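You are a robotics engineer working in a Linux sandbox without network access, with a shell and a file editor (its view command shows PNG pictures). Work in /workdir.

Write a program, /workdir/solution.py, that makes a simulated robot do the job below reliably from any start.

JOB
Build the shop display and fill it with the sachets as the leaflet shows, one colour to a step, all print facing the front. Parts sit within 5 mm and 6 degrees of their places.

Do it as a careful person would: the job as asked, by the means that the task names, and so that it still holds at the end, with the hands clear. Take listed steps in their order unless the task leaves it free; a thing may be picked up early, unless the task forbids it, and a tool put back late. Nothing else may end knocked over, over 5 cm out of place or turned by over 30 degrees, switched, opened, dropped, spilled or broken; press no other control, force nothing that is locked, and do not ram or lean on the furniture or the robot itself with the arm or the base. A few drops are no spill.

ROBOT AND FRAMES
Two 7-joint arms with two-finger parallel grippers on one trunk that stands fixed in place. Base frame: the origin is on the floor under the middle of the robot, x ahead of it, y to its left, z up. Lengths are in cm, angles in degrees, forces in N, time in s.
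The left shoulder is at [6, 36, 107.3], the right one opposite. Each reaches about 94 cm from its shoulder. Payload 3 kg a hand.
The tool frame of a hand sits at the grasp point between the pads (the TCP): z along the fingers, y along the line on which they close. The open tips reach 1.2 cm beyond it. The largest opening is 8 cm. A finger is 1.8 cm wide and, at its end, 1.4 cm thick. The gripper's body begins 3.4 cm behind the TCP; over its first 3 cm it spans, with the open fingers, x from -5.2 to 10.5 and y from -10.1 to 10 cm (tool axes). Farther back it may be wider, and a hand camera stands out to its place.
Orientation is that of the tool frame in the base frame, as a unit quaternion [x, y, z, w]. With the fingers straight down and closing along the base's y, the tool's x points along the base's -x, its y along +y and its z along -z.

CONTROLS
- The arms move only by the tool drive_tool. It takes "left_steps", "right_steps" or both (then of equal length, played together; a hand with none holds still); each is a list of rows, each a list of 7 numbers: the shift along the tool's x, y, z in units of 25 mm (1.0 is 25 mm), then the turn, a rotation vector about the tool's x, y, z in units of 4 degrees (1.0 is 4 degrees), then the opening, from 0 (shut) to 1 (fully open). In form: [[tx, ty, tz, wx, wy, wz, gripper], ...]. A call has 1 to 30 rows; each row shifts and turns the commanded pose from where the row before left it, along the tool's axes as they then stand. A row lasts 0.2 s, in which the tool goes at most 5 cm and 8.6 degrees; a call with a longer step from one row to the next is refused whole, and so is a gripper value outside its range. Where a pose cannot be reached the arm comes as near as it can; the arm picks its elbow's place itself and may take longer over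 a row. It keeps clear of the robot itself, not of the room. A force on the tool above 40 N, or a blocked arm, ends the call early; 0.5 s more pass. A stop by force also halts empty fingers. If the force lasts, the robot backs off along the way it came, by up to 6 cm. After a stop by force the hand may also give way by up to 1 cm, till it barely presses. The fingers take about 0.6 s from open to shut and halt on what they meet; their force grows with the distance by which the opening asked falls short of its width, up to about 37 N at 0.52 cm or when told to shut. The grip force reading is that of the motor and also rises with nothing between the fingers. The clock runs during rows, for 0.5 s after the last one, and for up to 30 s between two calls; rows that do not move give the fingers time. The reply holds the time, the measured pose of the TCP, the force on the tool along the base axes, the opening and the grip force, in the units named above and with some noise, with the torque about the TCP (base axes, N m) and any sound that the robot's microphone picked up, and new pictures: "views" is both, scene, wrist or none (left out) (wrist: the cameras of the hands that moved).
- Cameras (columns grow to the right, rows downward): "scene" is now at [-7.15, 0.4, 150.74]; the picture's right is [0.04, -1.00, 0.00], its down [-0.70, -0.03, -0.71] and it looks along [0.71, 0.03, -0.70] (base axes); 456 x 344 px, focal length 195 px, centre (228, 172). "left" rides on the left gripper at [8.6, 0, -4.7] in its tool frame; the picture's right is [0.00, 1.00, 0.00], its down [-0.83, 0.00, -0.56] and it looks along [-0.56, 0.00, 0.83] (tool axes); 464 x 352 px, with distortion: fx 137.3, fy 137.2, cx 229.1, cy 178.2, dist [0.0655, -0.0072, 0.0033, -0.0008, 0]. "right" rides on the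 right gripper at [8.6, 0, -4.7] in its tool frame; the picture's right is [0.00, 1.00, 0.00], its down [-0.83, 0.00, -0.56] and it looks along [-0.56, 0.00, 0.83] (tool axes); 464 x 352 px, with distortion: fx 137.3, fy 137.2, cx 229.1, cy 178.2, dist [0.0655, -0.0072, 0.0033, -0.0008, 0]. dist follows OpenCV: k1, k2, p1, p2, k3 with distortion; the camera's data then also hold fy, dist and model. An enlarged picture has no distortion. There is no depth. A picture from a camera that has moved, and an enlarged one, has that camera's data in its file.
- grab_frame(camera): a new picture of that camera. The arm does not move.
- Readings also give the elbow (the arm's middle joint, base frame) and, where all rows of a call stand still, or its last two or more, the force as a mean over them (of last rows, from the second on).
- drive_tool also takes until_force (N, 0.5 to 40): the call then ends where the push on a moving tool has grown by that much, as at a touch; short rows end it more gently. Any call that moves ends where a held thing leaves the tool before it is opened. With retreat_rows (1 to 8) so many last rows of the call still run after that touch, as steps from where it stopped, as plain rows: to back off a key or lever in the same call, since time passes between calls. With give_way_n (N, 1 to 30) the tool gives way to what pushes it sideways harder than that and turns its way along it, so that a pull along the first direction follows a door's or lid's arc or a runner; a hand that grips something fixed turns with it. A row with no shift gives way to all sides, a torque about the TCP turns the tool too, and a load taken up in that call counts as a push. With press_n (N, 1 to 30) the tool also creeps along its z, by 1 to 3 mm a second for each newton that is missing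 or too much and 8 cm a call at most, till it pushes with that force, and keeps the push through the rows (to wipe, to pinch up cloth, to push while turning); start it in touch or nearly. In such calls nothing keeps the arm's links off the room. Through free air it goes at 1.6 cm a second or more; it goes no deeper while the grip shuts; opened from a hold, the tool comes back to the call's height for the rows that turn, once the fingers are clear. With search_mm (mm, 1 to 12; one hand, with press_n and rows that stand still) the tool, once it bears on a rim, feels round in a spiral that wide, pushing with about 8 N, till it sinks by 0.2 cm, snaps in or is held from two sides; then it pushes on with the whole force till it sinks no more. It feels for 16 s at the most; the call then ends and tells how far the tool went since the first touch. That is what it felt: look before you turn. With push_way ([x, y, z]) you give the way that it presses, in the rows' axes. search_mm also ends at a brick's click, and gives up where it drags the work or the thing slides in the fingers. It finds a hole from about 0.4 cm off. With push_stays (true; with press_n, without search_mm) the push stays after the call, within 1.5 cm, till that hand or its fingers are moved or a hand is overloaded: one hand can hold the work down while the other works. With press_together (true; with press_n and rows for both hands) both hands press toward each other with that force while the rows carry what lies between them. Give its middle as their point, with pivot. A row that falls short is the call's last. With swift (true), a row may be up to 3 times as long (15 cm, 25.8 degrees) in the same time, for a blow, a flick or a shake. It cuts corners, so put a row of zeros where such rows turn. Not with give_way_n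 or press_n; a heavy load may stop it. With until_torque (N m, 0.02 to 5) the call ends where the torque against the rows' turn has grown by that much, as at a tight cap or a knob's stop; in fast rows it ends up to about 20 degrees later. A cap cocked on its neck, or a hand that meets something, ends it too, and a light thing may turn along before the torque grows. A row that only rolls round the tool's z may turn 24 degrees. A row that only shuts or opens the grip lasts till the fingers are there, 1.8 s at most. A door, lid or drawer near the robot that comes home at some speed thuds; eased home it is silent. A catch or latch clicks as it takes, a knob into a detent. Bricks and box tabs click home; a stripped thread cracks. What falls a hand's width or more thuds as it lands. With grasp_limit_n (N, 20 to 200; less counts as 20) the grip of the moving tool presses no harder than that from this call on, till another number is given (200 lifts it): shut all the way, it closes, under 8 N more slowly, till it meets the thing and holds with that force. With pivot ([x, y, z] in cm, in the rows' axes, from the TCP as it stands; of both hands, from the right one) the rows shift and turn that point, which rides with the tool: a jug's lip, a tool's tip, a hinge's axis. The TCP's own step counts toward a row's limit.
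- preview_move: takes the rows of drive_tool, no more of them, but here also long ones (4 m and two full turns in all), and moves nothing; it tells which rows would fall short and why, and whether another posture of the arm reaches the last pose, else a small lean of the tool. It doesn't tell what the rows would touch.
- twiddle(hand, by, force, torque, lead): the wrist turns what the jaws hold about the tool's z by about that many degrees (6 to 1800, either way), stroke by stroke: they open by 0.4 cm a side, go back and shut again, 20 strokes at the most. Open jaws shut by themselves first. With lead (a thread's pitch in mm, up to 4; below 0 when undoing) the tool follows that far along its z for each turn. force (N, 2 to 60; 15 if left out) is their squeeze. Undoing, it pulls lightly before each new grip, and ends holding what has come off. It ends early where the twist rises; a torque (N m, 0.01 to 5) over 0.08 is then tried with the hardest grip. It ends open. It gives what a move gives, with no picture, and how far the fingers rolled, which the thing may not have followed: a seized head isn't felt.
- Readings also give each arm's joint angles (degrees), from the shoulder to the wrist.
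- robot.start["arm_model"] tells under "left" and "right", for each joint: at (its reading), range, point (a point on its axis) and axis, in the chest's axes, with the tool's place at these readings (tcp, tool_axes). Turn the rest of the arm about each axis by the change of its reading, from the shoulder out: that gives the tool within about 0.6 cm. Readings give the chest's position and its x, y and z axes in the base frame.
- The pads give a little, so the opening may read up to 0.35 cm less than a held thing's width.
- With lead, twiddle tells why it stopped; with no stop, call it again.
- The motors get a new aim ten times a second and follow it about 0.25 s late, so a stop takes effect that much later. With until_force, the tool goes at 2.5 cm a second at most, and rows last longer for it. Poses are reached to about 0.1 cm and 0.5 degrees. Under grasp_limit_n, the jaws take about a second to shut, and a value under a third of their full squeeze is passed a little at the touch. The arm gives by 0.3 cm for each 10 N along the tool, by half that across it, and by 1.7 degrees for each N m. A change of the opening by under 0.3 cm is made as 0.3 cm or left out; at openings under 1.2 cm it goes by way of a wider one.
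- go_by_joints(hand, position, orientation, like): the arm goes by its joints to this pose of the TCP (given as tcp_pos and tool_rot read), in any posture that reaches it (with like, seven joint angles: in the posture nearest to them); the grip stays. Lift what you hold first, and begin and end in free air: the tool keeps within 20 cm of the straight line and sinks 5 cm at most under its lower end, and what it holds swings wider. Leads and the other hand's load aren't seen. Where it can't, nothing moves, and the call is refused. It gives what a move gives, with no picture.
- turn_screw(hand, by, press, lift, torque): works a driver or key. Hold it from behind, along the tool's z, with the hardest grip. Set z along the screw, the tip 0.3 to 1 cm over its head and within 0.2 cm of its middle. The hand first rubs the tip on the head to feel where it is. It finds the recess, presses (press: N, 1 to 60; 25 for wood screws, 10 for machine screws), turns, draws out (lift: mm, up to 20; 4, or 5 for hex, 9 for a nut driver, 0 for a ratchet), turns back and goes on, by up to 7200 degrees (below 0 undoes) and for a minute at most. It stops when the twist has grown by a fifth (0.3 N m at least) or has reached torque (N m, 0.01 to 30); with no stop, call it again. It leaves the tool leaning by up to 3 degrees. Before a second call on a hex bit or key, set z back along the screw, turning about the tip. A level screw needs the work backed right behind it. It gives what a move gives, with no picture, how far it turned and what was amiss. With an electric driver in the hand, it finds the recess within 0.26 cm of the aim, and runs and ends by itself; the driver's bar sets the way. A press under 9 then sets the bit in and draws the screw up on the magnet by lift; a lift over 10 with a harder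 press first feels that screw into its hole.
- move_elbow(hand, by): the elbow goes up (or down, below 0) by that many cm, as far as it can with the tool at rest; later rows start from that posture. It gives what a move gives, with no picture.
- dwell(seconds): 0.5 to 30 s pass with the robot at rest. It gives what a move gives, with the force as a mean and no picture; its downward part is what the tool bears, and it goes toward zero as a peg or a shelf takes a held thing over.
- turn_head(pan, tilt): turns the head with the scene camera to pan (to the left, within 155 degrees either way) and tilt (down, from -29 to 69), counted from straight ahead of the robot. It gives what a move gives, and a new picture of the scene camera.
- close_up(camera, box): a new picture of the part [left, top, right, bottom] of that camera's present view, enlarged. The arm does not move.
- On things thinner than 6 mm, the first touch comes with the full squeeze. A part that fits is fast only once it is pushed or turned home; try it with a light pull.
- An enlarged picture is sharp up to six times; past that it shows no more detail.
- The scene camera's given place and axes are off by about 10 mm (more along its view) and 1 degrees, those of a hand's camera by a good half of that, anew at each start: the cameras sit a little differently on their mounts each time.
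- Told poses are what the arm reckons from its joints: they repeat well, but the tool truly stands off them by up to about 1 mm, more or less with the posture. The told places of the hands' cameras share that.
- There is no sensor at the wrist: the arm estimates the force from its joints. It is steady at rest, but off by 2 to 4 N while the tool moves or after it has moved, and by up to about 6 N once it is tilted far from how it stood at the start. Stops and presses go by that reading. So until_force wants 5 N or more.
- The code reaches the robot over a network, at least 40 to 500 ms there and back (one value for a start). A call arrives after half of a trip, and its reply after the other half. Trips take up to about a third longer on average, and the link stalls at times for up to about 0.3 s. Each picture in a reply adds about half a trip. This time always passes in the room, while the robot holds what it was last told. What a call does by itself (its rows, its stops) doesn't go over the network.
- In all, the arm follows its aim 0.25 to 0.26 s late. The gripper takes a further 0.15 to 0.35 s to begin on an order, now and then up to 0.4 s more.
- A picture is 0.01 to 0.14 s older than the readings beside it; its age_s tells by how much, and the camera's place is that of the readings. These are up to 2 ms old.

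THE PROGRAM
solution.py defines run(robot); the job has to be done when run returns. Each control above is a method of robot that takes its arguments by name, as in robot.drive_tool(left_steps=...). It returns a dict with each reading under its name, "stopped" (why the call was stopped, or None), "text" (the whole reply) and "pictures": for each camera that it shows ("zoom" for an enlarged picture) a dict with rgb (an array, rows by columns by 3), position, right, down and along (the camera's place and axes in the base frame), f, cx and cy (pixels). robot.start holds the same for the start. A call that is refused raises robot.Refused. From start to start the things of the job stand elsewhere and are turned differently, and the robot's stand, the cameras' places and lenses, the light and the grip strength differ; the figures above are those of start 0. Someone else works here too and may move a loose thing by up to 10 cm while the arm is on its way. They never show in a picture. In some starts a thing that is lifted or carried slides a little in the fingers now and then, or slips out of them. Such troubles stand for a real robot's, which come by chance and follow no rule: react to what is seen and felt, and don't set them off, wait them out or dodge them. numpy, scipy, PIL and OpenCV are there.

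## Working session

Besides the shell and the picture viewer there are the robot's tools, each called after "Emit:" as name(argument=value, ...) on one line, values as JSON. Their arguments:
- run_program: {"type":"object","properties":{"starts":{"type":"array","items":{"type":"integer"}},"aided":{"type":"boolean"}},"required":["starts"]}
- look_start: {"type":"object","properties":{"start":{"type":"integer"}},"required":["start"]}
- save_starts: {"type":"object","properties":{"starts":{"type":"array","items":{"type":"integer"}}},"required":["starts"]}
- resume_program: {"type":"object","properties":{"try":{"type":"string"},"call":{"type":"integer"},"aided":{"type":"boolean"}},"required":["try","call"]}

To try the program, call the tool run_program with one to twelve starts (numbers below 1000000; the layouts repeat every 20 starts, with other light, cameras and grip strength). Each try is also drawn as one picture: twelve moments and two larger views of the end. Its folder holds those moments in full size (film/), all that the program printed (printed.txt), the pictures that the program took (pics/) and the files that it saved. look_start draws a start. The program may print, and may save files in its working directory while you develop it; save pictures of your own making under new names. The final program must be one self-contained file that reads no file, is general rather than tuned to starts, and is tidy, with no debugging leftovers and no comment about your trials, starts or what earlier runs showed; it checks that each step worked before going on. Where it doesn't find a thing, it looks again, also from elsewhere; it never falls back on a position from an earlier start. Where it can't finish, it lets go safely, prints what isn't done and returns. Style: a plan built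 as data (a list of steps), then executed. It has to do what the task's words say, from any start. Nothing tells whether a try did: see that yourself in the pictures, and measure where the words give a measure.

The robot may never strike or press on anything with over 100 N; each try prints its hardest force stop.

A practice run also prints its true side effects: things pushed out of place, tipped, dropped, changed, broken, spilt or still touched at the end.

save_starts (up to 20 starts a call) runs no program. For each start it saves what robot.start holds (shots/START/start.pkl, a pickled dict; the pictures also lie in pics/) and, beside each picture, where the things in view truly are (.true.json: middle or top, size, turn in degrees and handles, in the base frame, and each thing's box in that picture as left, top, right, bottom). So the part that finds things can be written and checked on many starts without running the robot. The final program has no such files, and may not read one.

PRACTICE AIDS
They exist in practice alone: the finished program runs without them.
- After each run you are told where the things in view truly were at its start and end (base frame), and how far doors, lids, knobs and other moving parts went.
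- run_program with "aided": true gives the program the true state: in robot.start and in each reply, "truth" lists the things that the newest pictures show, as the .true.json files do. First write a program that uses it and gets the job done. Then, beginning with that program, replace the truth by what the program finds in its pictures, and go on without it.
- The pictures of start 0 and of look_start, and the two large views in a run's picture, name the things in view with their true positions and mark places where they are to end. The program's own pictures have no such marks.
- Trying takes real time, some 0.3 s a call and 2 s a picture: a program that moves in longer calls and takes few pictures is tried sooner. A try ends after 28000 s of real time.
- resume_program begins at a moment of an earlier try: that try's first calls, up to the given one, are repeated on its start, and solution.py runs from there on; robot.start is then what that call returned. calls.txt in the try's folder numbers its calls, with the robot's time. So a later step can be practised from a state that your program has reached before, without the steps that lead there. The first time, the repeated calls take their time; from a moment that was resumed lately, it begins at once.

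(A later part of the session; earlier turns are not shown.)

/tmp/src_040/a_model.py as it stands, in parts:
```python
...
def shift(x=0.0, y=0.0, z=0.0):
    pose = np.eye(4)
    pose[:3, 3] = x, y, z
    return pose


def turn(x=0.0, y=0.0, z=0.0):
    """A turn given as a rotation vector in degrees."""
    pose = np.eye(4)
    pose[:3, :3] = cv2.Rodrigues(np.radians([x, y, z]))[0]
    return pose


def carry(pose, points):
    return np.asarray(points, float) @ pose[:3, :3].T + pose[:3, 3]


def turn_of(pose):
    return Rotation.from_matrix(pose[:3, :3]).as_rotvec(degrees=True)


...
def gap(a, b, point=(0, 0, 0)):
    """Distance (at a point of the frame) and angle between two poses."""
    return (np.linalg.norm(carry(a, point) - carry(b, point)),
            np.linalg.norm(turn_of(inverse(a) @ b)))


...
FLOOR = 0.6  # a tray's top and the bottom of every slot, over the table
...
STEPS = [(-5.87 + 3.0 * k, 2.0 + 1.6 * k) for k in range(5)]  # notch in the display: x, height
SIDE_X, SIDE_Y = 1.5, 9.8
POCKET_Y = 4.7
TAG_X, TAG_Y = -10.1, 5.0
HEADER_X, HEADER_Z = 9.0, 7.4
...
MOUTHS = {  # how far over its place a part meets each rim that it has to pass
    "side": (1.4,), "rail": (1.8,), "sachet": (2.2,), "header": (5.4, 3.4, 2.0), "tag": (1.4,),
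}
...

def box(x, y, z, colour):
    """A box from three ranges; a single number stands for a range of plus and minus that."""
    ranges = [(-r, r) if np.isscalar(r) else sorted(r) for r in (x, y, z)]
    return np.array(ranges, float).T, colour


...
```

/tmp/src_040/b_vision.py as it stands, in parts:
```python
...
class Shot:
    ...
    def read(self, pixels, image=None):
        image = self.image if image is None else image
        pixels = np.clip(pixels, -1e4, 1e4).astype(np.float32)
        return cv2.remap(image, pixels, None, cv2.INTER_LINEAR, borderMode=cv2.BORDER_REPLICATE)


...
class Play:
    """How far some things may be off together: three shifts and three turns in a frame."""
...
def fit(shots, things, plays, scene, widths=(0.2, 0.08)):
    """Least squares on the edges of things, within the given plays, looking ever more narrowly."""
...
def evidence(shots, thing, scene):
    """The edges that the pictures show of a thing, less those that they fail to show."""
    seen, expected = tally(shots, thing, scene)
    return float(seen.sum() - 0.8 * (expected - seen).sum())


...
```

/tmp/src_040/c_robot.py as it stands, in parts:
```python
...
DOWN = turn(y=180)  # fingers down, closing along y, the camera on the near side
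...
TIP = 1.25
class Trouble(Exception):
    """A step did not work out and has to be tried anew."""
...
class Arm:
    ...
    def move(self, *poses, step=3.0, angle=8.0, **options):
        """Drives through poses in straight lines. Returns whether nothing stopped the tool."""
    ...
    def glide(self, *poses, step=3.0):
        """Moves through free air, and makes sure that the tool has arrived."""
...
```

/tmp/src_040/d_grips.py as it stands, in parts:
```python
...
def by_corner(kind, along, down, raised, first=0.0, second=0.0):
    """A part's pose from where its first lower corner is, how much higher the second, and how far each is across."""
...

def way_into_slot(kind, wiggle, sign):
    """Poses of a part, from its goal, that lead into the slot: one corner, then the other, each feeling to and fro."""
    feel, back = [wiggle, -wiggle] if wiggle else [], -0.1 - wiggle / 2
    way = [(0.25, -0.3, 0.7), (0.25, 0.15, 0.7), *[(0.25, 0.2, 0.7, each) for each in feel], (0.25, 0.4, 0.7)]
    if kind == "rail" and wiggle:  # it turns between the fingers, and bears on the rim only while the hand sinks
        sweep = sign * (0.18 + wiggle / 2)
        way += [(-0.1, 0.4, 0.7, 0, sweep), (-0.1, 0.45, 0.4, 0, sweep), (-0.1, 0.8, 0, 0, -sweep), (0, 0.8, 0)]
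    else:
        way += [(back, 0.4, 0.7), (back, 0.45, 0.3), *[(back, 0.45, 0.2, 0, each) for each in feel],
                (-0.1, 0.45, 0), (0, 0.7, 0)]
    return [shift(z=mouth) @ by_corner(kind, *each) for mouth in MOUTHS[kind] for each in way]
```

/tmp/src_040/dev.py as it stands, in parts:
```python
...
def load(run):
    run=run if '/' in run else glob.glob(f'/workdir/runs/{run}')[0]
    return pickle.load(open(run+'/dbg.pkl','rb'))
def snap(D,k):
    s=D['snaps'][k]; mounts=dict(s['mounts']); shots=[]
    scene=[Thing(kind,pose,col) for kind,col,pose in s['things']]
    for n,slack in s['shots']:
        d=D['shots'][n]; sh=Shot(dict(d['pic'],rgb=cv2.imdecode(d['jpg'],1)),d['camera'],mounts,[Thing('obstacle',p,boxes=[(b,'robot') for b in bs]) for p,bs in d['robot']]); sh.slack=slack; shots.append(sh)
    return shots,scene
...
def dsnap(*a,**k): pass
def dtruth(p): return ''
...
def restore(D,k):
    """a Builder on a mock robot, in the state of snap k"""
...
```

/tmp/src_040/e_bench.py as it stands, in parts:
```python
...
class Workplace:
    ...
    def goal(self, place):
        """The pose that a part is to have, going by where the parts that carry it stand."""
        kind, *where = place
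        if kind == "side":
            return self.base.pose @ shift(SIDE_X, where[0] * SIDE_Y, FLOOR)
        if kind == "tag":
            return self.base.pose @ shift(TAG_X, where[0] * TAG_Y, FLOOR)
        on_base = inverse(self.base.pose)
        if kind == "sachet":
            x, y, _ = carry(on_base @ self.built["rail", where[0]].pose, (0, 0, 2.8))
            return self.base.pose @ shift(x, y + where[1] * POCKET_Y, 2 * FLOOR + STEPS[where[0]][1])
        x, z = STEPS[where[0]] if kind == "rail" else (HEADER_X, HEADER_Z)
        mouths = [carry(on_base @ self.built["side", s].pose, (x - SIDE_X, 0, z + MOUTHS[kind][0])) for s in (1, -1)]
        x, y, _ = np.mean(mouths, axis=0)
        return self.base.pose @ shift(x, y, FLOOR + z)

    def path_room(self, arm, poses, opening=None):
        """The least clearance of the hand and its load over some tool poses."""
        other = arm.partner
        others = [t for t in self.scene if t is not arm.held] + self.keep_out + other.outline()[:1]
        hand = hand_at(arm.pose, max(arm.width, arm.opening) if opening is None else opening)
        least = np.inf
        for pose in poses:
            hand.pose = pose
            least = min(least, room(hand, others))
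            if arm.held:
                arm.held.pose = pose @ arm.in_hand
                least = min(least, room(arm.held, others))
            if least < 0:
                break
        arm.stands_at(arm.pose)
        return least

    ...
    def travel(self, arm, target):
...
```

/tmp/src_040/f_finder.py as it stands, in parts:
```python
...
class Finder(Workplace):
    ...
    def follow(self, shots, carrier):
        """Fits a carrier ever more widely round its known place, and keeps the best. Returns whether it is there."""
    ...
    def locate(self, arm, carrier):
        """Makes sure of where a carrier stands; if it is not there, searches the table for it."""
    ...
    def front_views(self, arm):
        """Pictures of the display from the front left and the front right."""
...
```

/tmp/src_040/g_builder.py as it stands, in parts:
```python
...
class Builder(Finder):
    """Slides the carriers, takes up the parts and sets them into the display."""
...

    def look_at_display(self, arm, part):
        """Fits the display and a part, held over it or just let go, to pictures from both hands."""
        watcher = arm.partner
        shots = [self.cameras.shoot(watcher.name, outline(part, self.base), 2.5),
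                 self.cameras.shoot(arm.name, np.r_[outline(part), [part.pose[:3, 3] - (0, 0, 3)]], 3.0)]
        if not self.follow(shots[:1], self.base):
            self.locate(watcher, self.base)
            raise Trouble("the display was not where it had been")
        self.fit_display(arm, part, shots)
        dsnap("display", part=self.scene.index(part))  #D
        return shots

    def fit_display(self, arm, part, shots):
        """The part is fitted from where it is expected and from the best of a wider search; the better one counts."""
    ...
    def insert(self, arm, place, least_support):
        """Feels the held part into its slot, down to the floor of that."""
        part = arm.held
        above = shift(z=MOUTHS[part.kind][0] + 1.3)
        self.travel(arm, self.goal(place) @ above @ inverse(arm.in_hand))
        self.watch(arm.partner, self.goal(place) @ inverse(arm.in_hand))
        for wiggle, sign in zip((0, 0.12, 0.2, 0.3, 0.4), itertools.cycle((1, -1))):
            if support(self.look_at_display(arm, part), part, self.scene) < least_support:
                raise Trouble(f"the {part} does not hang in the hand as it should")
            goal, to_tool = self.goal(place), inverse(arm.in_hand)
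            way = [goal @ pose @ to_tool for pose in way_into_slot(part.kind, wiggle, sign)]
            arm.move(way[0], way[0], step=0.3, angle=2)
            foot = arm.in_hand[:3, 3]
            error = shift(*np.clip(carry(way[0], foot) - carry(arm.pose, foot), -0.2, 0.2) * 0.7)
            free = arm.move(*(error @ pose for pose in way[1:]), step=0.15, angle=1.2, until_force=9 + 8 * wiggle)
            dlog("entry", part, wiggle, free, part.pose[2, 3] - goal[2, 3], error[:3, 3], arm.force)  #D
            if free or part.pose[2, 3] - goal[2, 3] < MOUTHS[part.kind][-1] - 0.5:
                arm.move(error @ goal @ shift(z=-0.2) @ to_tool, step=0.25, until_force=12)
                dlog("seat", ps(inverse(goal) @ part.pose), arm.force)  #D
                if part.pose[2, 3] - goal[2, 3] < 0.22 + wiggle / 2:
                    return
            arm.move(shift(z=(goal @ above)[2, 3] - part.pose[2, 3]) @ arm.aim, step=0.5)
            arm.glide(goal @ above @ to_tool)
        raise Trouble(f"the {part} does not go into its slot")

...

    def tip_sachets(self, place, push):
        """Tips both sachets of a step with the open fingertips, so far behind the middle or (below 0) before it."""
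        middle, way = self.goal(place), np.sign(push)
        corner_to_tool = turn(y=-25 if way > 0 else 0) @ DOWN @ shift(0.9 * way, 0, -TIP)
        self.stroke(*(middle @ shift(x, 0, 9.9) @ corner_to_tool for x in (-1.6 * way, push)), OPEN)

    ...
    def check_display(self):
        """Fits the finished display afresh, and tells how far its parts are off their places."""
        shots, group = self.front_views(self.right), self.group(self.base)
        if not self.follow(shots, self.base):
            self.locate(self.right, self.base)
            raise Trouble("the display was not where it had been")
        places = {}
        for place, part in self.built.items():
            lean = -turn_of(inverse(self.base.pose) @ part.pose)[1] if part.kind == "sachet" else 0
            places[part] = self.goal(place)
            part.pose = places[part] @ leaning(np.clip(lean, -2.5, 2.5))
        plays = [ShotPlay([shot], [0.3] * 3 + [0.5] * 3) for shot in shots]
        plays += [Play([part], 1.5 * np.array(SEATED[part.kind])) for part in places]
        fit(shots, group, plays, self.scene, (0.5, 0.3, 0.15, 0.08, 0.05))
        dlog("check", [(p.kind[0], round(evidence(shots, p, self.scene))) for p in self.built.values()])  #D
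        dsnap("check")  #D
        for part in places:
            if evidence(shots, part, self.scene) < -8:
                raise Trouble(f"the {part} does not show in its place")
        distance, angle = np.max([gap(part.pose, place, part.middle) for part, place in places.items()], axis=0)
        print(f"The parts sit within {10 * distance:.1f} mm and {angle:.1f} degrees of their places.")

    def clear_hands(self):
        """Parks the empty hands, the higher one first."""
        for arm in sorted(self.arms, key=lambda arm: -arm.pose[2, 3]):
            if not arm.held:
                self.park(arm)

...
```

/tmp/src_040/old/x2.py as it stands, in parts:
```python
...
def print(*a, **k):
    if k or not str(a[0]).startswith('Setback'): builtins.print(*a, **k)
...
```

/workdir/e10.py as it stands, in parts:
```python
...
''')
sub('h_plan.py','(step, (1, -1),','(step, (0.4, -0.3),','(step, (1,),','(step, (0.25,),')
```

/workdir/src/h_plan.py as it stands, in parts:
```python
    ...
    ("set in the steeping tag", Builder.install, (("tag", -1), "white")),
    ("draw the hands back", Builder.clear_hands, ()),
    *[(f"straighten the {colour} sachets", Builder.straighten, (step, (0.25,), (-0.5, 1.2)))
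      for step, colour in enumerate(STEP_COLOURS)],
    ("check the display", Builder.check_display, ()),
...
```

```bash
cd /workdir && cat > /tmp/a.py <<'EOF'
exec(open('/workdir/src/dev.py').read())
for r in sorted(glob.glob('/workdir/runs/044*'))+sorted(glob.glob('/workdir/runs/036*'))+glob.glob('/workdir/runs/041*')+glob.glob('/workdir/runs/038*206'):
    D=load(r); R={}
    for s in D['snaps']:
        if s['tag']!='display' or ('side',-1) not in s['built']: continue
        T=[np.array(t['centre']) for t in s['truth'] if 'side' in t['name']]
        if len(T)<2: continue
        base=[p for k,c,p in s['things'] if k=='base'][0]; row=[]
        for sd in (1,-1):
            P=s['things'][s['built']['side',sd]][2]; N=base@shift(SIDE_X,sd*SIDE_Y,FLOOR); e,n=carry(P,(0,0,6.4)),carry(N,(0,0,6.4)); t=min(T,key=lambda t:np.linalg.norm(t-n))
            row+=[*(e-t)[:2],*(n-t)[:2]]
        R.setdefault(s['things'][s['part']][0],[]).append(row)
    for k,v in R.items():
        if k!='tag': v=np.array(v); m=v.mean(0); print(r[-12:],k[:4],len(v),'L est',m[:2],'nom',m[2:4],'R est',m[4:6],'nom',m[6:],'max|y| est',np.abs(v[:,[1,5]]).max(0))
EOF
python3 /tmp/a.py; grep -n "^class Play" -A75 src/b_vision.py; grep -n "def stroke" -A16 src/*.py; grep -n "def front_views" -A12 src/*.py;  grep -n "def follow" -A25 src/*.py; grep -n "def group" -A5 src/*.py
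```

```text
044_start206 rail 14 L est [ 0.15 -0.04] nom [ 0.06 -0.1 ] R est [ 0.08 -0.04] nom [-0.03 -0.  ] max|y| est [0.13 0.2 ]
044_start301 rail 14 L est [0.22 0.03] nom [ 0.13 -0.04] R est [ 0.07 -0.04] nom [0.01 0.08] max|y| est [0.12 0.07]
044_start504 rail 14 L est [ 0.09 -0.13] nom [ 0.06 -0.04] R est [ 0.07 -0.02] nom [-0.04  0.14] max|y| est [0.51 0.1 ]
044_start506 rail 14 L est [ 0.09 -0.06] nom [ 0.04 -0.09] R est [ 0.05 -0.08] nom [-0.02  0.12] max|y| est [0.47 0.15]
044_start509 rail 14 L est [0.04 0.04] nom [ 0.05 -0.06] R est [ 0.03 -0.04] nom [0.04 0.09] max|y| est [0.13 0.08]
036_start301 rail 17 L est [0.2  0.05] nom [ 0.09 -0.02] R est [0.08 0.02] nom [0.03 0.18] max|y| est [0.11 0.09]
036_start301 sach 40 L est [-0.12  0.03] nom [-0.17 -0.1 ] R est [-0.14  0.03] nom [-0.23  0.07] max|y| est [0.12 0.13]
036_start301 head 2 L est [-0.22  0.08] nom [-0.25 -0.01] R est [-0.12  0.06] nom [-0.29  0.1 ] max|y| est [0.11 0.07]
036_start303 rail 10 L est [0.09 0.02] nom [ 0.05 -0.04] R est [ 0.04 -0.03] nom [-0.04  0.05] max|y| est [0.12 0.06]
036_start303 sach 41 L est [-0.03  0.03] nom [-0.08 -0.04] R est [0.04 0.01] nom [-0.16  0.02] max|y| est [0.07 0.11]
036_start303 head 2 L est [-0.1   0.04] nom [-0.13 -0.03] R est [0.08 0.06] nom [-0.17  0.08] max|y| est [0.06 0.06]
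036_start306 rail 10 L est [0.11 0.11] nom [0.08 0.05] R est [0.08 0.02] nom [0.02 0.06] max|y| est [0.14 0.05]
036_start306 sach 40 L est [0.12 0.09] nom [0.07 0.04] R est [0.2  0.05] nom [0.04 0.04] max|y| est [0.16 0.16]
036_start306 head 2 L est [0.09 0.14] nom [0.05 0.08] R est [0.23 0.09] nom [0.05 0.08] max|y| est [0.15 0.1 ]
036_start309 rail 10 L est [-0.04  0.1 ] nom [-0.03  0.05] R est [-0.   -0.01] nom [0.02 0.09] max|y| est [0.14 0.05]
036_start309 sach 40 L est [-0.07  0.05] nom [-0.09 -0.01] R est [0.02 0.01] nom [-0.01  0.03] max|y| est [0.12 0.13]
036_start309 head 2 L est [-0.05  0.05] nom [-0.09  0.  ] R est [ 0.29 -0.01] nom [0.03 0.04] max|y| est [0.07 0.01]
036_start319 rail 10 L est [0.01 0.04] nom [ 0.09 -0.01] R est [ 0.04 -0.02] nom [0.05 0.02] max|y| est [0.07 0.07]
036_start319 sach 41 L est [-0.03  0.06] nom [-0.03 -0.02] R est [-0.08  0.03] nom [-0.02  0.07] max|y| est [0.12 0.09]
036_start319 head 4 L est [-0.13  0.06] nom [-0.07 -0.07] R est [-0.09 -0.  ] nom [-0.03  0.12] max|y| est [0.11 0.06]
041_start410 rail 10 L est [0.07 0.12] nom [0.   0.05] R est [ 0.05 -0.  ] nom [-0.    0.05] max|y| est [0.2  0.05]
041_start410 sach 41 L est [-0.12 -0.04] nom [-0.15 -0.1 ] R est [-0.01 -0.02] nom [-0.15 -0.  ] max|y| est [0.11 0.13]
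041_start410 head 3 L est [-0.21  0.01] nom [-0.22 -0.07] R est [ 0.03 -0.03] nom [-0.19  0.05] max|y| est [0.09 0.04]
038_start206 rail 51 L est [ 0.28 -0.05] nom [ 0.12 -0.2 ] R est [ 0.12 -0.07] nom [-0.01 -0.03] max|y| est [0.2  0.17]
144:class Play:
145-    """How far some things may be off together: three shifts and three turns in a frame."""
146-
147-    def __init__(self, things, spread, frame=None):
148-        self.things, self.spread = things, np.array(spread, float)
149-        self.frame = things[0].pose if frame is None else frame
150-
151-    def slope(self, edges):
152-        return edges.slope(self.frame) if edges.thing in self.things else None
153-
154-    def apply(self, move):
155-        for thing in self.things:
156-            thing.pose = self.frame @ move @ inverse(self.frame) @ thing.pose
157-
158-
159-class MountPlay:
160-    """How far a camera may sit off its told place on its mount."""
161-
162-    def __init__(self, mounts, camera, spread):
163-        self.mounts, self.camera, self.spread = mounts, camera, np.array(spread, float)
164-
165-    def slope(self, edges):
166-        return -edges.slope(edges.shot.pose) if edges.shot.camera == self.camera else None
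167-
168-    def apply(self, move):
169-        self.mounts[self.camera] = self.mounts[self.camera] @ move
170-
171-
172-class ShotPlay:
173-    """How far the pose told with some pictures, all from one place, may be off."""
174-
175-    def __init__(self, shots, spread):
176-        self.shots, self.spread = shots, np.array(spread, float)
177-
178-    def slope(self, edges):
179-        return -edges.slope(edges.shot.pose) if edges.shot in self.shots else None
180-
181-    def apply(self, move):
182-        for shot in self.shots:
183-            shot.slack = shot.pose @ move @ inverse(shot.pose) @ shot.slack
184-
185-
186-def scanned_edges(shots, things, scene, reach):
187-    found = [Edges(shot, thing, scene) for shot in shots for thing in things if shot.subject in (None, thing)]
188-    found = [edges for edges in found if len(edges)]
189-    for edges in found:
190-        edges.scan(reach)
191-    return found
192-
193-
194-def nudge(play, amount):
195-    amount = amount * play.spread
196-    play.apply(shift(*amount[:3]) @ turn(*amount[3:]))
197-
198-
199-def seek(shots, play, scene, reach):
200-    """Moves things to the best of many poses within their play, so that a fit can take over."""
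201-    found = scanned_edges(shots, play.things, scene, reach)
202-    random = np.random.default_rng(0)
203-    slopes = [(play.slope(edges) * play.spread).astype(np.float32) for edges in found]
204-    best = np.zeros((1, 6))
205-    for count, width, blur in ((2500, 1.0, 0.09), (1200, 0.25, 0.05), (800, 0.08, 0.025)):
206-        tries = np.r_[best, best[random.integers(len(best), size=count)] + width * random.normal(size=(count, 6))]
207-        rating = -0.3 * (tries ** 2 * (play.spread > 0)).sum(1)
208-        for edges, slope in zip(found, slopes):
209-            pixels = max(1.0, blur * edges.half)
210-            smooth = maximum_filter1d(np.tanh(edges.profile / 0.35), 2 * int(pixels / 2) + 1, axis=1)
211-            smooth = np.pad(gaussian_filter1d(smooth, pixels, axis=1), ((0, 0), (1, 1)))
212-            index = np.clip(slope @ tries.T.astype(np.float32) + edges.half + 1.5, 0, 2 * edges.half + 2)
213-            rating += edges.weight @ np.take_along_axis(smooth, index.astype(int), 1)
214-        best = tries[np.argsort(-rating)[:25]]
215-    nudge(play, best[0])
216-
217-
218-def fit(shots, things, plays, scene, widths=(0.2, 0.08)):
219-    """Least squares on the edges of things, within the given plays, looking ever more narrowly."""
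src/g_builder.py:109:    def stroke(self, start, end, opening):
src/g_builder.py-110-        """Lets the right hand's fingertips down at one pose, and pushes gently to another."""
src/g_builder.py-111-        arm = self.right
src/g_builder.py-112-        arm.opening = opening
src/g_builder.py-113-        self.travel(arm, shift(z=3) @ start)
src/g_builder.py-114-        arm.move(start, step=0.5, until_force=7)
src/g_builder.py-115-        if gap(arm.pose, start)[0] < 0.3:
src/g_builder.py-116-            arm.move(end, end, step=0.2)
src/g_builder.py-117-        arm.glide(shift(z=0.5) @ start, shift(z=3) @ start, step=0.7)
src/g_builder.py-118-
src/g_builder.py-119-    def make_room_in_rack(self, part):
src/g_builder.py-120-        """Tips a sachet and the one before it forward, if they lean back, with a corner of the fingertips."""
src/g_builder.py-121-        corner_to_tool = turn(z=yaw_of(self.rack.pose)) @ turn(y=-22) @ DOWN @ shift(-0.9, 0, -TIP)
src/g_builder.py-122-        for sachet in self.neighbours(part):
src/g_builder.py-123-            seat = self.rack.pose @ self.seats[sachet][1]
src/g_builder.py-124-            if sachet.pose[0, 3] < part.pose[0, 3] + 1 and carry(inverse(seat) @ sachet.pose, (0, 0, 10))[0] > -0.2:
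src/g_builder.py-125-                start, end = carry(sachet.pose, (0.5, 0, 10.05)), carry(seat, (-0.5, 0, 9.8))
src/f_finder.py:198:    def front_views(self, arm):
src/f_finder.py-199-        """Pictures of the display from the front left and the front right."""
src/f_finder.py-200-        self.park(arm.partner)
src/f_finder.py-201-        shots = []
src/f_finder.py-202-        for yaw in (35, -25):
src/f_finder.py-203-            self.view(arm, carry(self.base.pose, (0, 0, 10)), yaw_of(self.base.pose) - yaw * arm.side, 52, 36, 15)
src/f_finder.py-204-            shots.append(self.cameras.shoot(arm.name, np.r_[outline(self.base), carry(self.base.pose, [(6, 0, 24)])]))
src/f_finder.py-205-        return shots
src/f_finder.py-206-
src/f_finder.py-207-    def ring(self, arm, centre, height):
src/f_finder.py-208-        """Pictures of a place on the table from all round above it."""
src/f_finder.py-209-        arm.opening, shots = OPEN, []
src/f_finder.py-210-        tool = turn(y=-8) @ DOWN
src/f_finder.py:35:    def follow(self, shots, carrier):
src/f_finder.py-36-        """Fits a carrier ever more widely round its known place, and keeps the best. Returns whether it is there."""
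src/f_finder.py-37-        group, results = self.group(carrier), []
src/f_finder.py-38-        before = [thing.pose for thing in group]
src/f_finder.py-39-        for reach in (0.0, 1.0, 3.0):
src/f_finder.py-40-            results.append((self.refit(shots, carrier, reach), [thing.pose for thing in group]))
src/f_finder.py-41-            for thing, pose in zip(group, before):
src/f_finder.py-42-                thing.pose = pose
src/f_finder.py-43-            if results[-1][0] > 0.72:
src/f_finder.py-44-                break
src/f_finder.py-45-        rating, poses = max(results, key=lambda result: result[0])
src/f_finder.py-46-        dlog("follow", carrier, [round(r, 2) for r, _ in results], ps(inverse(before[0]) @ poses[0]), dtruth(carrier))  #D
src/f_finder.py-47-        if rating > 0.55:
src/f_finder.py-48-            for thing, pose in zip(group, poses):
src/f_finder.py-49-                thing.pose = pose
src/f_finder.py-50-        return rating > 0.55
src/f_finder.py-51-
src/f_finder.py-52-    def find_leans(self, shots, sachets):
src/f_finder.py-53-        """Tries other leans for those of some sachets in the rack that the pictures do not show as fitted."""
src/f_finder.py-54-        for sachet in (each for each in sachets if support(shots, each, self.scene) < 0.7):
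src/f_finder.py-55-            results = [(evidence(shots, sachet, self.scene) + 4, sachet.pose)]
src/f_finder.py-56-            for lean in range(-8, 9, 2):
src/f_finder.py-57-                sachet.pose = self.leaned(sachet, lean)
src/f_finder.py-58-                fit(shots, [sachet], [Play([sachet], SEATED["sachet"])], self.scene)
src/f_finder.py-59-                results.append((evidence(shots, sachet, self.scene), sachet.pose))
src/f_finder.py-60-            sachet.pose = max(results, key=lambda result: result[0])[1]
src/e_bench.py:34:    def group(self, carrier):
src/e_bench.py-35-        """A carrier with the parts that sit in it."""
src/e_bench.py-36-        return [carrier] + [part for part, (where, _) in self.seats.items() if where is carrier]
src/e_bench.py-37-
src/e_bench.py-38-    def in_rack(self):
src/e_bench.py-39-        """The sachets that stand in the rack, from the front."""
```

```bash
cd /workdir && cat > /tmp/e.py <<'EOF'
def sub(f,*pairs):
    p='/workdir/src/'+f; s=open(p).read()
    for a,b in zip(pairs[::2],pairs[1::2]):
        assert s.count(a)==1,(f,a,s.count(a)); s=s.replace(a,b)
    open(p,'w').write(s)
p='/workdir/src/d_grips.py'; s=open(p).read()
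s=s[:s.index('def way_into_slot')]+'''def way_into_slot(kind, wiggle, across):
    """Poses of a part, from its goal, that lead into the slot: one corner, then the other, each feeling to and fro."""
    feel = [wiggle, -wiggle] if wiggle else []
    back = -0.1 - wiggle / (6 if kind in ("rail", "header") else 2)  # a side that is pushed far stays aslant
    way = [(0.25, -0.3, 0.7), (0.25, 0.15, 0.7), *[(0.25, 0.2, 0.7, each) for each in feel]]
    if kind == "rail":  # it turns in the fingers sooner than it bears on the rim, so its end is set down anew instead
        way += [(0.25, 0.45, 0.9), (back, 0.45, 0.9, 0, across), (back, 0.85, 0, 0, across), (0, 0.85, 0)]
    else:
        way += [(0.25, 0.4, 0.7), (back, 0.4, 0.7), (back, 0.45, 0.3), *[(back, 0.45, 0.2, 0, each) for each in feel],
                (-0.1, 0.45, 0), (0, 0.7, 0)]
    return [shift(z=mouth) @ by_corner(kind, *each) for mouth in MOUTHS[kind] for each in way]
'''
open(p,'w').write(s)
sub('a_model.py','''def box(x, y, z, colour):''','''def on_leaflet(place):
    """Where the leaflet has a part, in the frame of the base."""
    kind, *where = place
    if kind == "side":
        return shift(SIDE_X, where[0] * SIDE_Y, FLOOR)
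    if kind == "tag":
        return shift(TAG_X, where[0] * TAG_Y, FLOOR)
    x, z = STEPS[where[0]] if where else (HEADER_X, HEADER_Z)
    return shift(x, where[1] * POCKET_Y, 2 * FLOOR + z) if kind == "sachet" else shift(x, 0, FLOOR + z)


def box(x, y, z, colour):''')
p='/workdir/src/e_bench.py'; s=open(p).read()
a=s.index('        kind, *where = place\n'); b=s.index('    def path_room')
s=s[:a]+'''        kind, pose = place[0], self.base.pose @ on_leaflet(place)
        if kind == "sachet":
            x, y, _ = carry(inverse(pose) @ self.built["rail", place[1]].pose, (0, 0, 2.8))
            return pose @ shift(x, y + place[2] * POCKET_Y)
        if kind in ("rail", "header"):
            mouth = carry(on_leaflet(place), (-SIDE_X, 0, MOUTHS[kind][0] - FLOOR))
            x, y, _ = np.mean([carry(inverse(pose) @ self.built["side", s].pose, mouth) for s in (1, -1)], axis=0)
            return pose @ shift(x if kind == "header" else 0, y)
        return pose

'''+s[b:]
open(p,'w').write(s)
sub('g_builder.py',
"for wiggle, sign in zip((0, 0.12, 0.2, 0.3, 0.4), itertools.cycle((1, -1))):","for wiggle, across in ((0, 0), (0.12, -0.15), (0.2, 0.15), (0.3, -0.3), (0.4, 0.3)):",
"way_into_slot(part.kind, wiggle, sign)","way_into_slot(part.kind, wiggle, across)",
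'''        if not self.follow(shots[:1], self.base):
            self.locate(watcher, self.base)
            raise Trouble("the display was not where it had been")
        self.fit_display(arm, part, shots)
''','''        self.follow_display(watcher, shots[:1])
        self.fit_display(arm, part, shots)
''',
'''    def look_at_display(self, arm, part):''','''    def follow_display(self, watcher, shots):
        """Finds the display in some pictures; its sides are fitted afresh, so that errors do not add up."""
        if not self.follow(shots, self.base):
            self.locate(watcher, self.base)
            raise Trouble("the display was not where it had been")
        for place in (place for place in self.built if place[0] == "side"):
            side, results = self.built[place], []
            for lean in (0, -2.5, 2.5):
                side.pose = self.goal(place) @ turn(x=lean)
                fit(shots, [side], [Play([side], (0, 0.02, 0, 1, 0, 0))], self.scene)
                results.append((evidence(shots, side, self.scene) - abs(lean), side.pose))
            side.pose = max(results, key=lambda result: result[0])[1]
            dlog("lean", place[1], [(round(r), round(turn_of(inverse(self.goal(place)) @ p)[0], 1)) for r, p in results], dtruth(side))  #D

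    def look_at_display(self, arm, part):''',
'''    def tip_sachets(self, place, push):''','''    def square_up(self):
        """Where a side leans outward, presses both sides upright between the fingertips of the two hands."""
        for attempt in range(3):
            self.follow_display(self.right, self.front_views(self.right))
            leans = [-s * turn_of(inverse(self.base.pose) @ self.built["side", s].pose)[0] for s in (1, -1)]
            dlog("SQUARE", np.array(leans), *[t for t in _D['truth'].values() if 'sachet' not in t['name']]); dsnap("square")  #D
            if max(leans) < 1.6 or attempt == 2:
                return
            corner_to_tool = turn(y=-42) @ DOWN @ shift(0.9, 0, -TIP)
            ways = {arm: [self.base.pose @ shift(5.6, y * arm.side, 7.3) @ turn(z=-90 * arm.side) @ corner_to_tool
                          for y in (SIDE_Y + 3.5, SIDE_Y + 0.25)] for arm in (self.right, self.left)}
            for arm, (beside, touching) in ways.items():
                arm.opening = 0.3
                self.travel(arm, beside)
                arm.move(touching, touching, step=0.25, until_force=15)
            for arm, (beside, _) in ways.items():
                arm.glide(beside, shift(z=3) @ beside, step=0.7)
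            self.clear_hands()

    def tip_sachets(self, place, push):''',
'''        if not self.follow(shots, self.base):
            self.locate(self.right, self.base)
            raise Trouble("the display was not where it had been")
        places = {}''','''        self.follow_display(self.right, shots)
        places = {part: on_leaflet(place) for place, part in self.built.items()}''',
'''            places[part] = self.goal(place)
            part.pose = places[part] @ leaning''','''            part.pose = self.goal(place) @ leaning''',
'''        distance, angle = np.max([gap(part.pose, place, part.middle) for part, place in places.items()], axis=0)
''','''        distance, angle = np.max([gap(part.pose, self.base.pose @ places[part], part.middle) for part in places], 0)
''')
sub('h_plan.py','''    ("draw the hands back", Builder.clear_hands, ()),
''','''    ("draw the hands back", Builder.clear_hands, ()),
    ("square up the sides", Builder.square_up, ()),
''')
EOF
python3 /tmp/e.py; sed -n 1,70p src/g_builder.py; sed -n 218,250p src/b_vision.py; cat > /tmp/b.py <<'EOF'
exec(open('/workdir/src/dev.py').read())
import multiprocessing as mp
def dlog(*a): pass
def one(r):
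    D=load(r); R={}; tt=[]
    for n,s in enumerate(D['snaps']):
        if s['tag'] not in('display','check') or ('side',-1) not in s['built']: continue
        if s['tag']=='display' and s['things'][s['part']][0]=='sachet' and n%4: continue
        T=[np.array(t['centre']) for t in s['truth'] if 'side' in t['name']]
        if len(T)<2: continue
        j=restore(D,n); shots=snap(D,n)[0][-2:]
        for sh in shots: sh.slack=np.eye(4)
        old=[j.built['side',sd].pose for sd in (1,-1)]
        t0=time.time(); j.follow_display(j.right,shots[:1] if s['tag']=='display' else shots); tt.append(time.time()-t0)
        k='check'
        if s['tag']=='display':
            part=j.scene[s['part']]; k=part.kind; j.fit_display([a for a in j.arms if a.name==shots[1].camera][0],part,shots)
        row=[]
        for sd,o in zip((1,-1),old):
            e,n_=carry(j.built['side',sd].pose,(0,0,6.4)),carry(o,(0,0,6.4)); t=min(T,key=lambda t:np.linalg.norm(t-n_)); row+=[*(e-t)[:2],*(n_-t)[:2]]
        R.setdefault(k,[]).append(row)
    out=''
    for k,v in R.items():
        if k!='tag': v=np.array(v); m=v.mean(0); out+=f"{r[-12:]} {k[:4]} {len(v)} L {m[:2]} old {m[2:4]} R {m[4:6]} old {m[6:]} max|y| {np.abs(v[:,[1,5]]).max(0)} old {np.abs(v[:,[3,7]]).max(0)} {np.mean(tt):.2f}s\n"
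    return out
with mp.Pool(6) as p: print(''.join(p.map(one,sorted(glob.glob('/workdir/runs/044*'))+sorted(glob.glob('/workdir/runs/036*'))+glob.glob('/workdir/runs/041*'))).replace('0.','.'))
EOF
time OMP_NUM_THREADS=1 python3 /tmp/b.py
```

```text
# ---------------------------------------------------------------------------- handling things


TRIES = 7


class Builder(Finder):
    """Slides the carriers, takes up the parts and sets them into the display."""

    def slide(self, arm, carrier, place):
        """Slides the base (by fingertips set in its front slots) or the rack (by an empty holder)."""
        self.park(arm.partner)
        for _ in range(5):
            self.locate(arm, carrier)
            way = place - carrier.pose[:3, 3]
            if abs(way[0]) < 1.5 and abs(way[1]) < 3:
                return
            if carrier is self.base:
                arm.opening, hold = OPEN, shift(TAG_X, 0, 1.6) @ turn(y=-28) @ shift(0.9, 0, TIP) @ DOWN
            else:
                arm.opening, hold = 3.0, shift(-4, RACK_SIDES[0][1], 2.1) @ DOWN
            self.travel(arm, shift(-1, 0, 3.5) @ carrier.pose @ hold)
            if not self.follow([self.cameras.shoot(arm.name, outline(carrier))], carrier):
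                continue
            touch, way = carrier.pose @ hold, place - carrier.pose[:3, 3]
            if carrier is self.base:
                arm.move(shift(z=1) @ touch, shift(z=-0.4) @ touch, step=0.3, until_force=8)
                start, pressing = arm.aim, dict(press_n=10, push_way=(-arm.aim[2, :3]).tolist())
                if arm.move(*[start] * 6, shift(*1.65 * unit(way)) @ start, step=0.07, **pressing):  # eases it loose
                    arm.move(shift(*way) @ start, step=0.4, **pressing)
                arm.aim = arm.pose
            else:
                arm.move(shift(z=2) @ touch, touch, step=0.5, until_force=8)
                arm.set_opening(0.0)
                arm.move(shift(*way) @ arm.aim, step=0.7)
                arm.set_opening(3.0)
            for thing in self.group(carrier):
                thing.pose = shift(*(arm.pose - touch)[:2, 3]) @ thing.pose
            arm.glide(shift(-0.5, 0, 3) @ arm.aim)
        raise Trouble(f"the {carrier} does not slide")

    def draw_base_near(self):
        """Slides the base toward the robot till both hands reach its back with the fingers straight down."""
        start, best = self.base.pose, None
        beside = min(self.rails, key=lambda rail: rail.pose[1, 3])
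        for angle in range(-16, 17, 2):
            way, clearances = np.zeros(3), []
            while (self.right.stretch(self.base.pose @ shift(HEADER_X, 0, 31) @ DOWN) > 68
                   or self.base.pose[0, 3] > max(beside.pose[0, 3] - 11.5, 54)):
                way += carry(turn(z=angle), (-1, 0, 0))
                self.base.pose = shift(*way) @ start
                clearances.append(min(1.5, *(clearance(self.base, t) for t in [self.rack, self.tray] + self.rails)))
            self.base.pose = start
            rating = np.mean(clearances + [0]) + min(clearances + [9]) - 0.003 * abs(angle)
            if best is None or rating > best[0]:
                best = rating, way
        self.slide(self.left, self.base, start[:3, 3] + best[1])

    def draw_rack_near(self):
        """Slides the emptied rack toward the robot if the header in it is out of reach."""
        beyond = self.right.stretch(self.rack.pose @ self.holders[self.header][1] @ shift(z=24) @ DOWN) - 70.5
        if beyond > 0:
            if self.rack_home is None:
                self.rack_home = self.rack.pose[:3, 3]
            self.slide(self.right, self.rack, self.rack.pose[:3, 3] - (beyond + 2, 0.5, 0))

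    def slide_rack_back(self):
        if self.rack_home is not None:
def fit(shots, things, plays, scene, widths=(0.2, 0.08)):
    """Least squares on the edges of things, within the given plays, looking ever more narrowly."""
    total = np.zeros(6 * len(plays))
    for width in widths:
        found = scanned_edges(shots, things, scene, 3 * width)
        slopes = [np.zeros((len(edges), len(total))) for edges in found]
        for (edges, slope), (k, play) in itertools.product(zip(found, slopes), enumerate(plays)):
            part = play.slope(edges)
            if part is not None:
                slope[:, 6 * k:6 * k + 6] = part * play.spread
        change = np.zeros(len(total))
        for narrow in (1.0, 1.0, 0.8, 0.6, 0.5, 0.5):
            normal, right = np.eye(len(total)), -total.copy()
            for edges, slope in zip(found, slopes):
                expected, window = slope @ change, np.maximum(narrow * width * edges.scale, 1.0)
                offset, strength = edges.nearest(expected, 1.5 * window)
                noise = 0.7 + 0.05 * edges.scale
                weight = edges.weight * strength / (1 + ((offset - expected) / window) ** 2) ** 2 / noise ** 2
                normal += slope.T @ (weight[:, None] * slope)
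                right += slope.T @ (weight * offset)
            change = np.linalg.solve(normal, right)
        total += change
        for k, play in enumerate(plays):
            nudge(play, change[6 * k:6 * k + 6])


def tally(shots, thing, scene):
    """How much of a thing's edges the pictures show and how much they should, for each direction."""
    seen, expected = np.zeros(3), np.zeros(3)
    for edges in scanned_edges(shots, [thing], scene, 0.3):
        window = 0.8 + 0.07 * edges.scale
        offset, strength = edges.nearest(np.zeros(len(edges)), window)
        there = (np.abs(offset) < 1.3 * window) * np.minimum(strength / 0.45, 1)
044_start206 rail 14 L [ .07 -.09] old [ .15 -.04] R [ .01 -.06] old [ .08 -.04] max|y| [.22 .21] old [.13 .2 ] 2.43s
044_start301 rail 14 L [.14 .04] old [.22 .03] R [ .06 -.01] old [ .07 -.04] max|y| [.1  .06] old [.12 .07] 2.55s
044_start504 rail 14 L [ .08 -.11] old [ .09 -.13] R [ .04 -.02] old [ .07 -.02] max|y| [.5  .09] old [.51 .1 ] 2.55s
044_start506 rail 14 L [ .06 -.11] old [ .09 -.06] R [ .02 -.07] old [ .05 -.08] max|y| [.59 .15] old [.47 .15] 2.45s
044_start509 rail 14 L [.05 .03] old [.04 .04] R [ .05 -.03] old [ .03 -.04] max|y| [.12 .06] old [.13 .08] 2.50s
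036_start301 rail 17 L [.1  .03] old [.2  .05] R [.08 .04] old [.08 .02] max|y| [.11 .11] old [.11 .09] 3.52s
036_start301 sach 12 L [-.15  .03] old [-.13  .03] R [-.21 -.  ] old [-.15  .03] max|y| [.13 .15] old [.12 .13] 3.52s
036_start301 head 2 L [-.21  .07] old [-.22  .08] R [-.26  .04] old [-.12  .06] max|y| [.1  .05] old [.11 .07] 3.52s
036_start301 chec 1 L [-.08 -.11] old [-.1   .02] R [-.13 -.05] old [-.16  .03] max|y| [.11 .05] old [.02 .03] 3.52s
036_start303 rail 10 L [ .06 -.04] old [.09 .02] R [ .01 -.02] old [ .04 -.03] max|y| [.58 .05] old [.12 .06] 3.18s
036_start303 sach 13 L [-.04  .02] old [-.03  .03] R [-.13 -.04] old [.05 .01] max|y| [.05 .6 ] old [.07 .11] 3.18s
036_start303 head 2 L [-.11  .05] old [-.1   .04] R [-.14  .05] old [.08 .06] max|y| [.06 .05] old [.06 .06] 3.18s
036_start303 chec 1 L [ .01 -.03] old [-.02 -.06] R [-.1   .03] old [-.18  .  ] max|y| [.03 .03] old [.06 .  ] 3.18s
036_start306 rail 10 L [.09 .09] old [.11 .11] R [.07 .02] old [.08 .02] max|y| [.14 .05] old [.14 .05] 3.47s
036_start306 sach 9 L [.1  .07] old [.12 .09] R [.06 .04] old [.19 .04] max|y| [.11 .1 ] old [.13 .11] 3.47s
036_start306 head 2 L [.08 .13] old [.09 .14] R [.08 .06] old [.23 .09] max|y| [.14 .06] old [.15 .1 ] 3.47s
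036_start306 chec 1 L [.21 .08] old [.15 .09] R [.09 .05] old [.04 .05] max|y| [.08 .05] old [.09 .05] 3.47s
036_start309 rail 10 L [-.04  .09] old [-.04  .1 ] R [.02 .02] old [-.   -.01] max|y| [.14 .08] old [.14 .05] 3.54s
036_start309 sach 8 L [-.07  .05] old [-.07  .05] R [ .   -.03] old [. .] max|y| [.1  .16] old [.12 .1 ] 3.54s
036_start309 head 2 L [-.07  .06] old [-.05  .05] R [ .05 -.01] old [ .29 -.01] max|y| [.08 .02] old [.07 .01] 3.54s
036_start309 chec 1 L [-.03  .07] old [-.09  .13] R [.06 .09] old [-.02  .1 ] max|y| [.07 .09] old [.13 .1 ] 3.54s
036_start319 rail 10 L [ .07 -.01] old [.01 .04] R [ .05 -.01] old [ .04 -.02] max|y| [.46 .06] old [.07 .07] 3.17s
036_start319 sach 10 L [-.02  .06] old [-.03  .07] R [-.03  .04] old [-.08  .05] max|y| [.1  .09] old [.1  .09] 3.17s
036_start319 head 4 L [-.11  .07] old [-.13  .06] R [ .03 -.  ] old [-.09 -.  ] max|y| [.1  .05] old [.11 .06] 3.17s
036_start319 chec 1 L [-.07 -.01] old [-.13  .01] R [-.05  .04] old [-.08 -.01] max|y| [.01 .04] old [.01 .01] 3.17s
041_start410 rail 10 L [.03 .06] old [.07 .12] R [.04 .01] old [ .05 -.  ] max|y| [.29 .06] old [.2  .05] 3.24s
041_start410 sach 11 L [-.12 -.05] old [-.12 -.03] R [-.12 -.04] old [-.03 -.02] max|y| [.12 .16] old [.11 .12] 3.24s
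041_start410 head 3 L [-.22  .  ] old [-.21  .01] R [-.14 -.06] old [ .03 -.03] max|y| [.09 .07] old [.09 .04] 3.24s
041_start410 chec 1 L [-.03 -.08] old [-.11 -.  ] R [-.11  .04] old [-.19  .02] max|y| [.08 .04] old [.   .02] 3.24s

real	4m31.282s
user	8m43.961s
sys	0m2.666s
```

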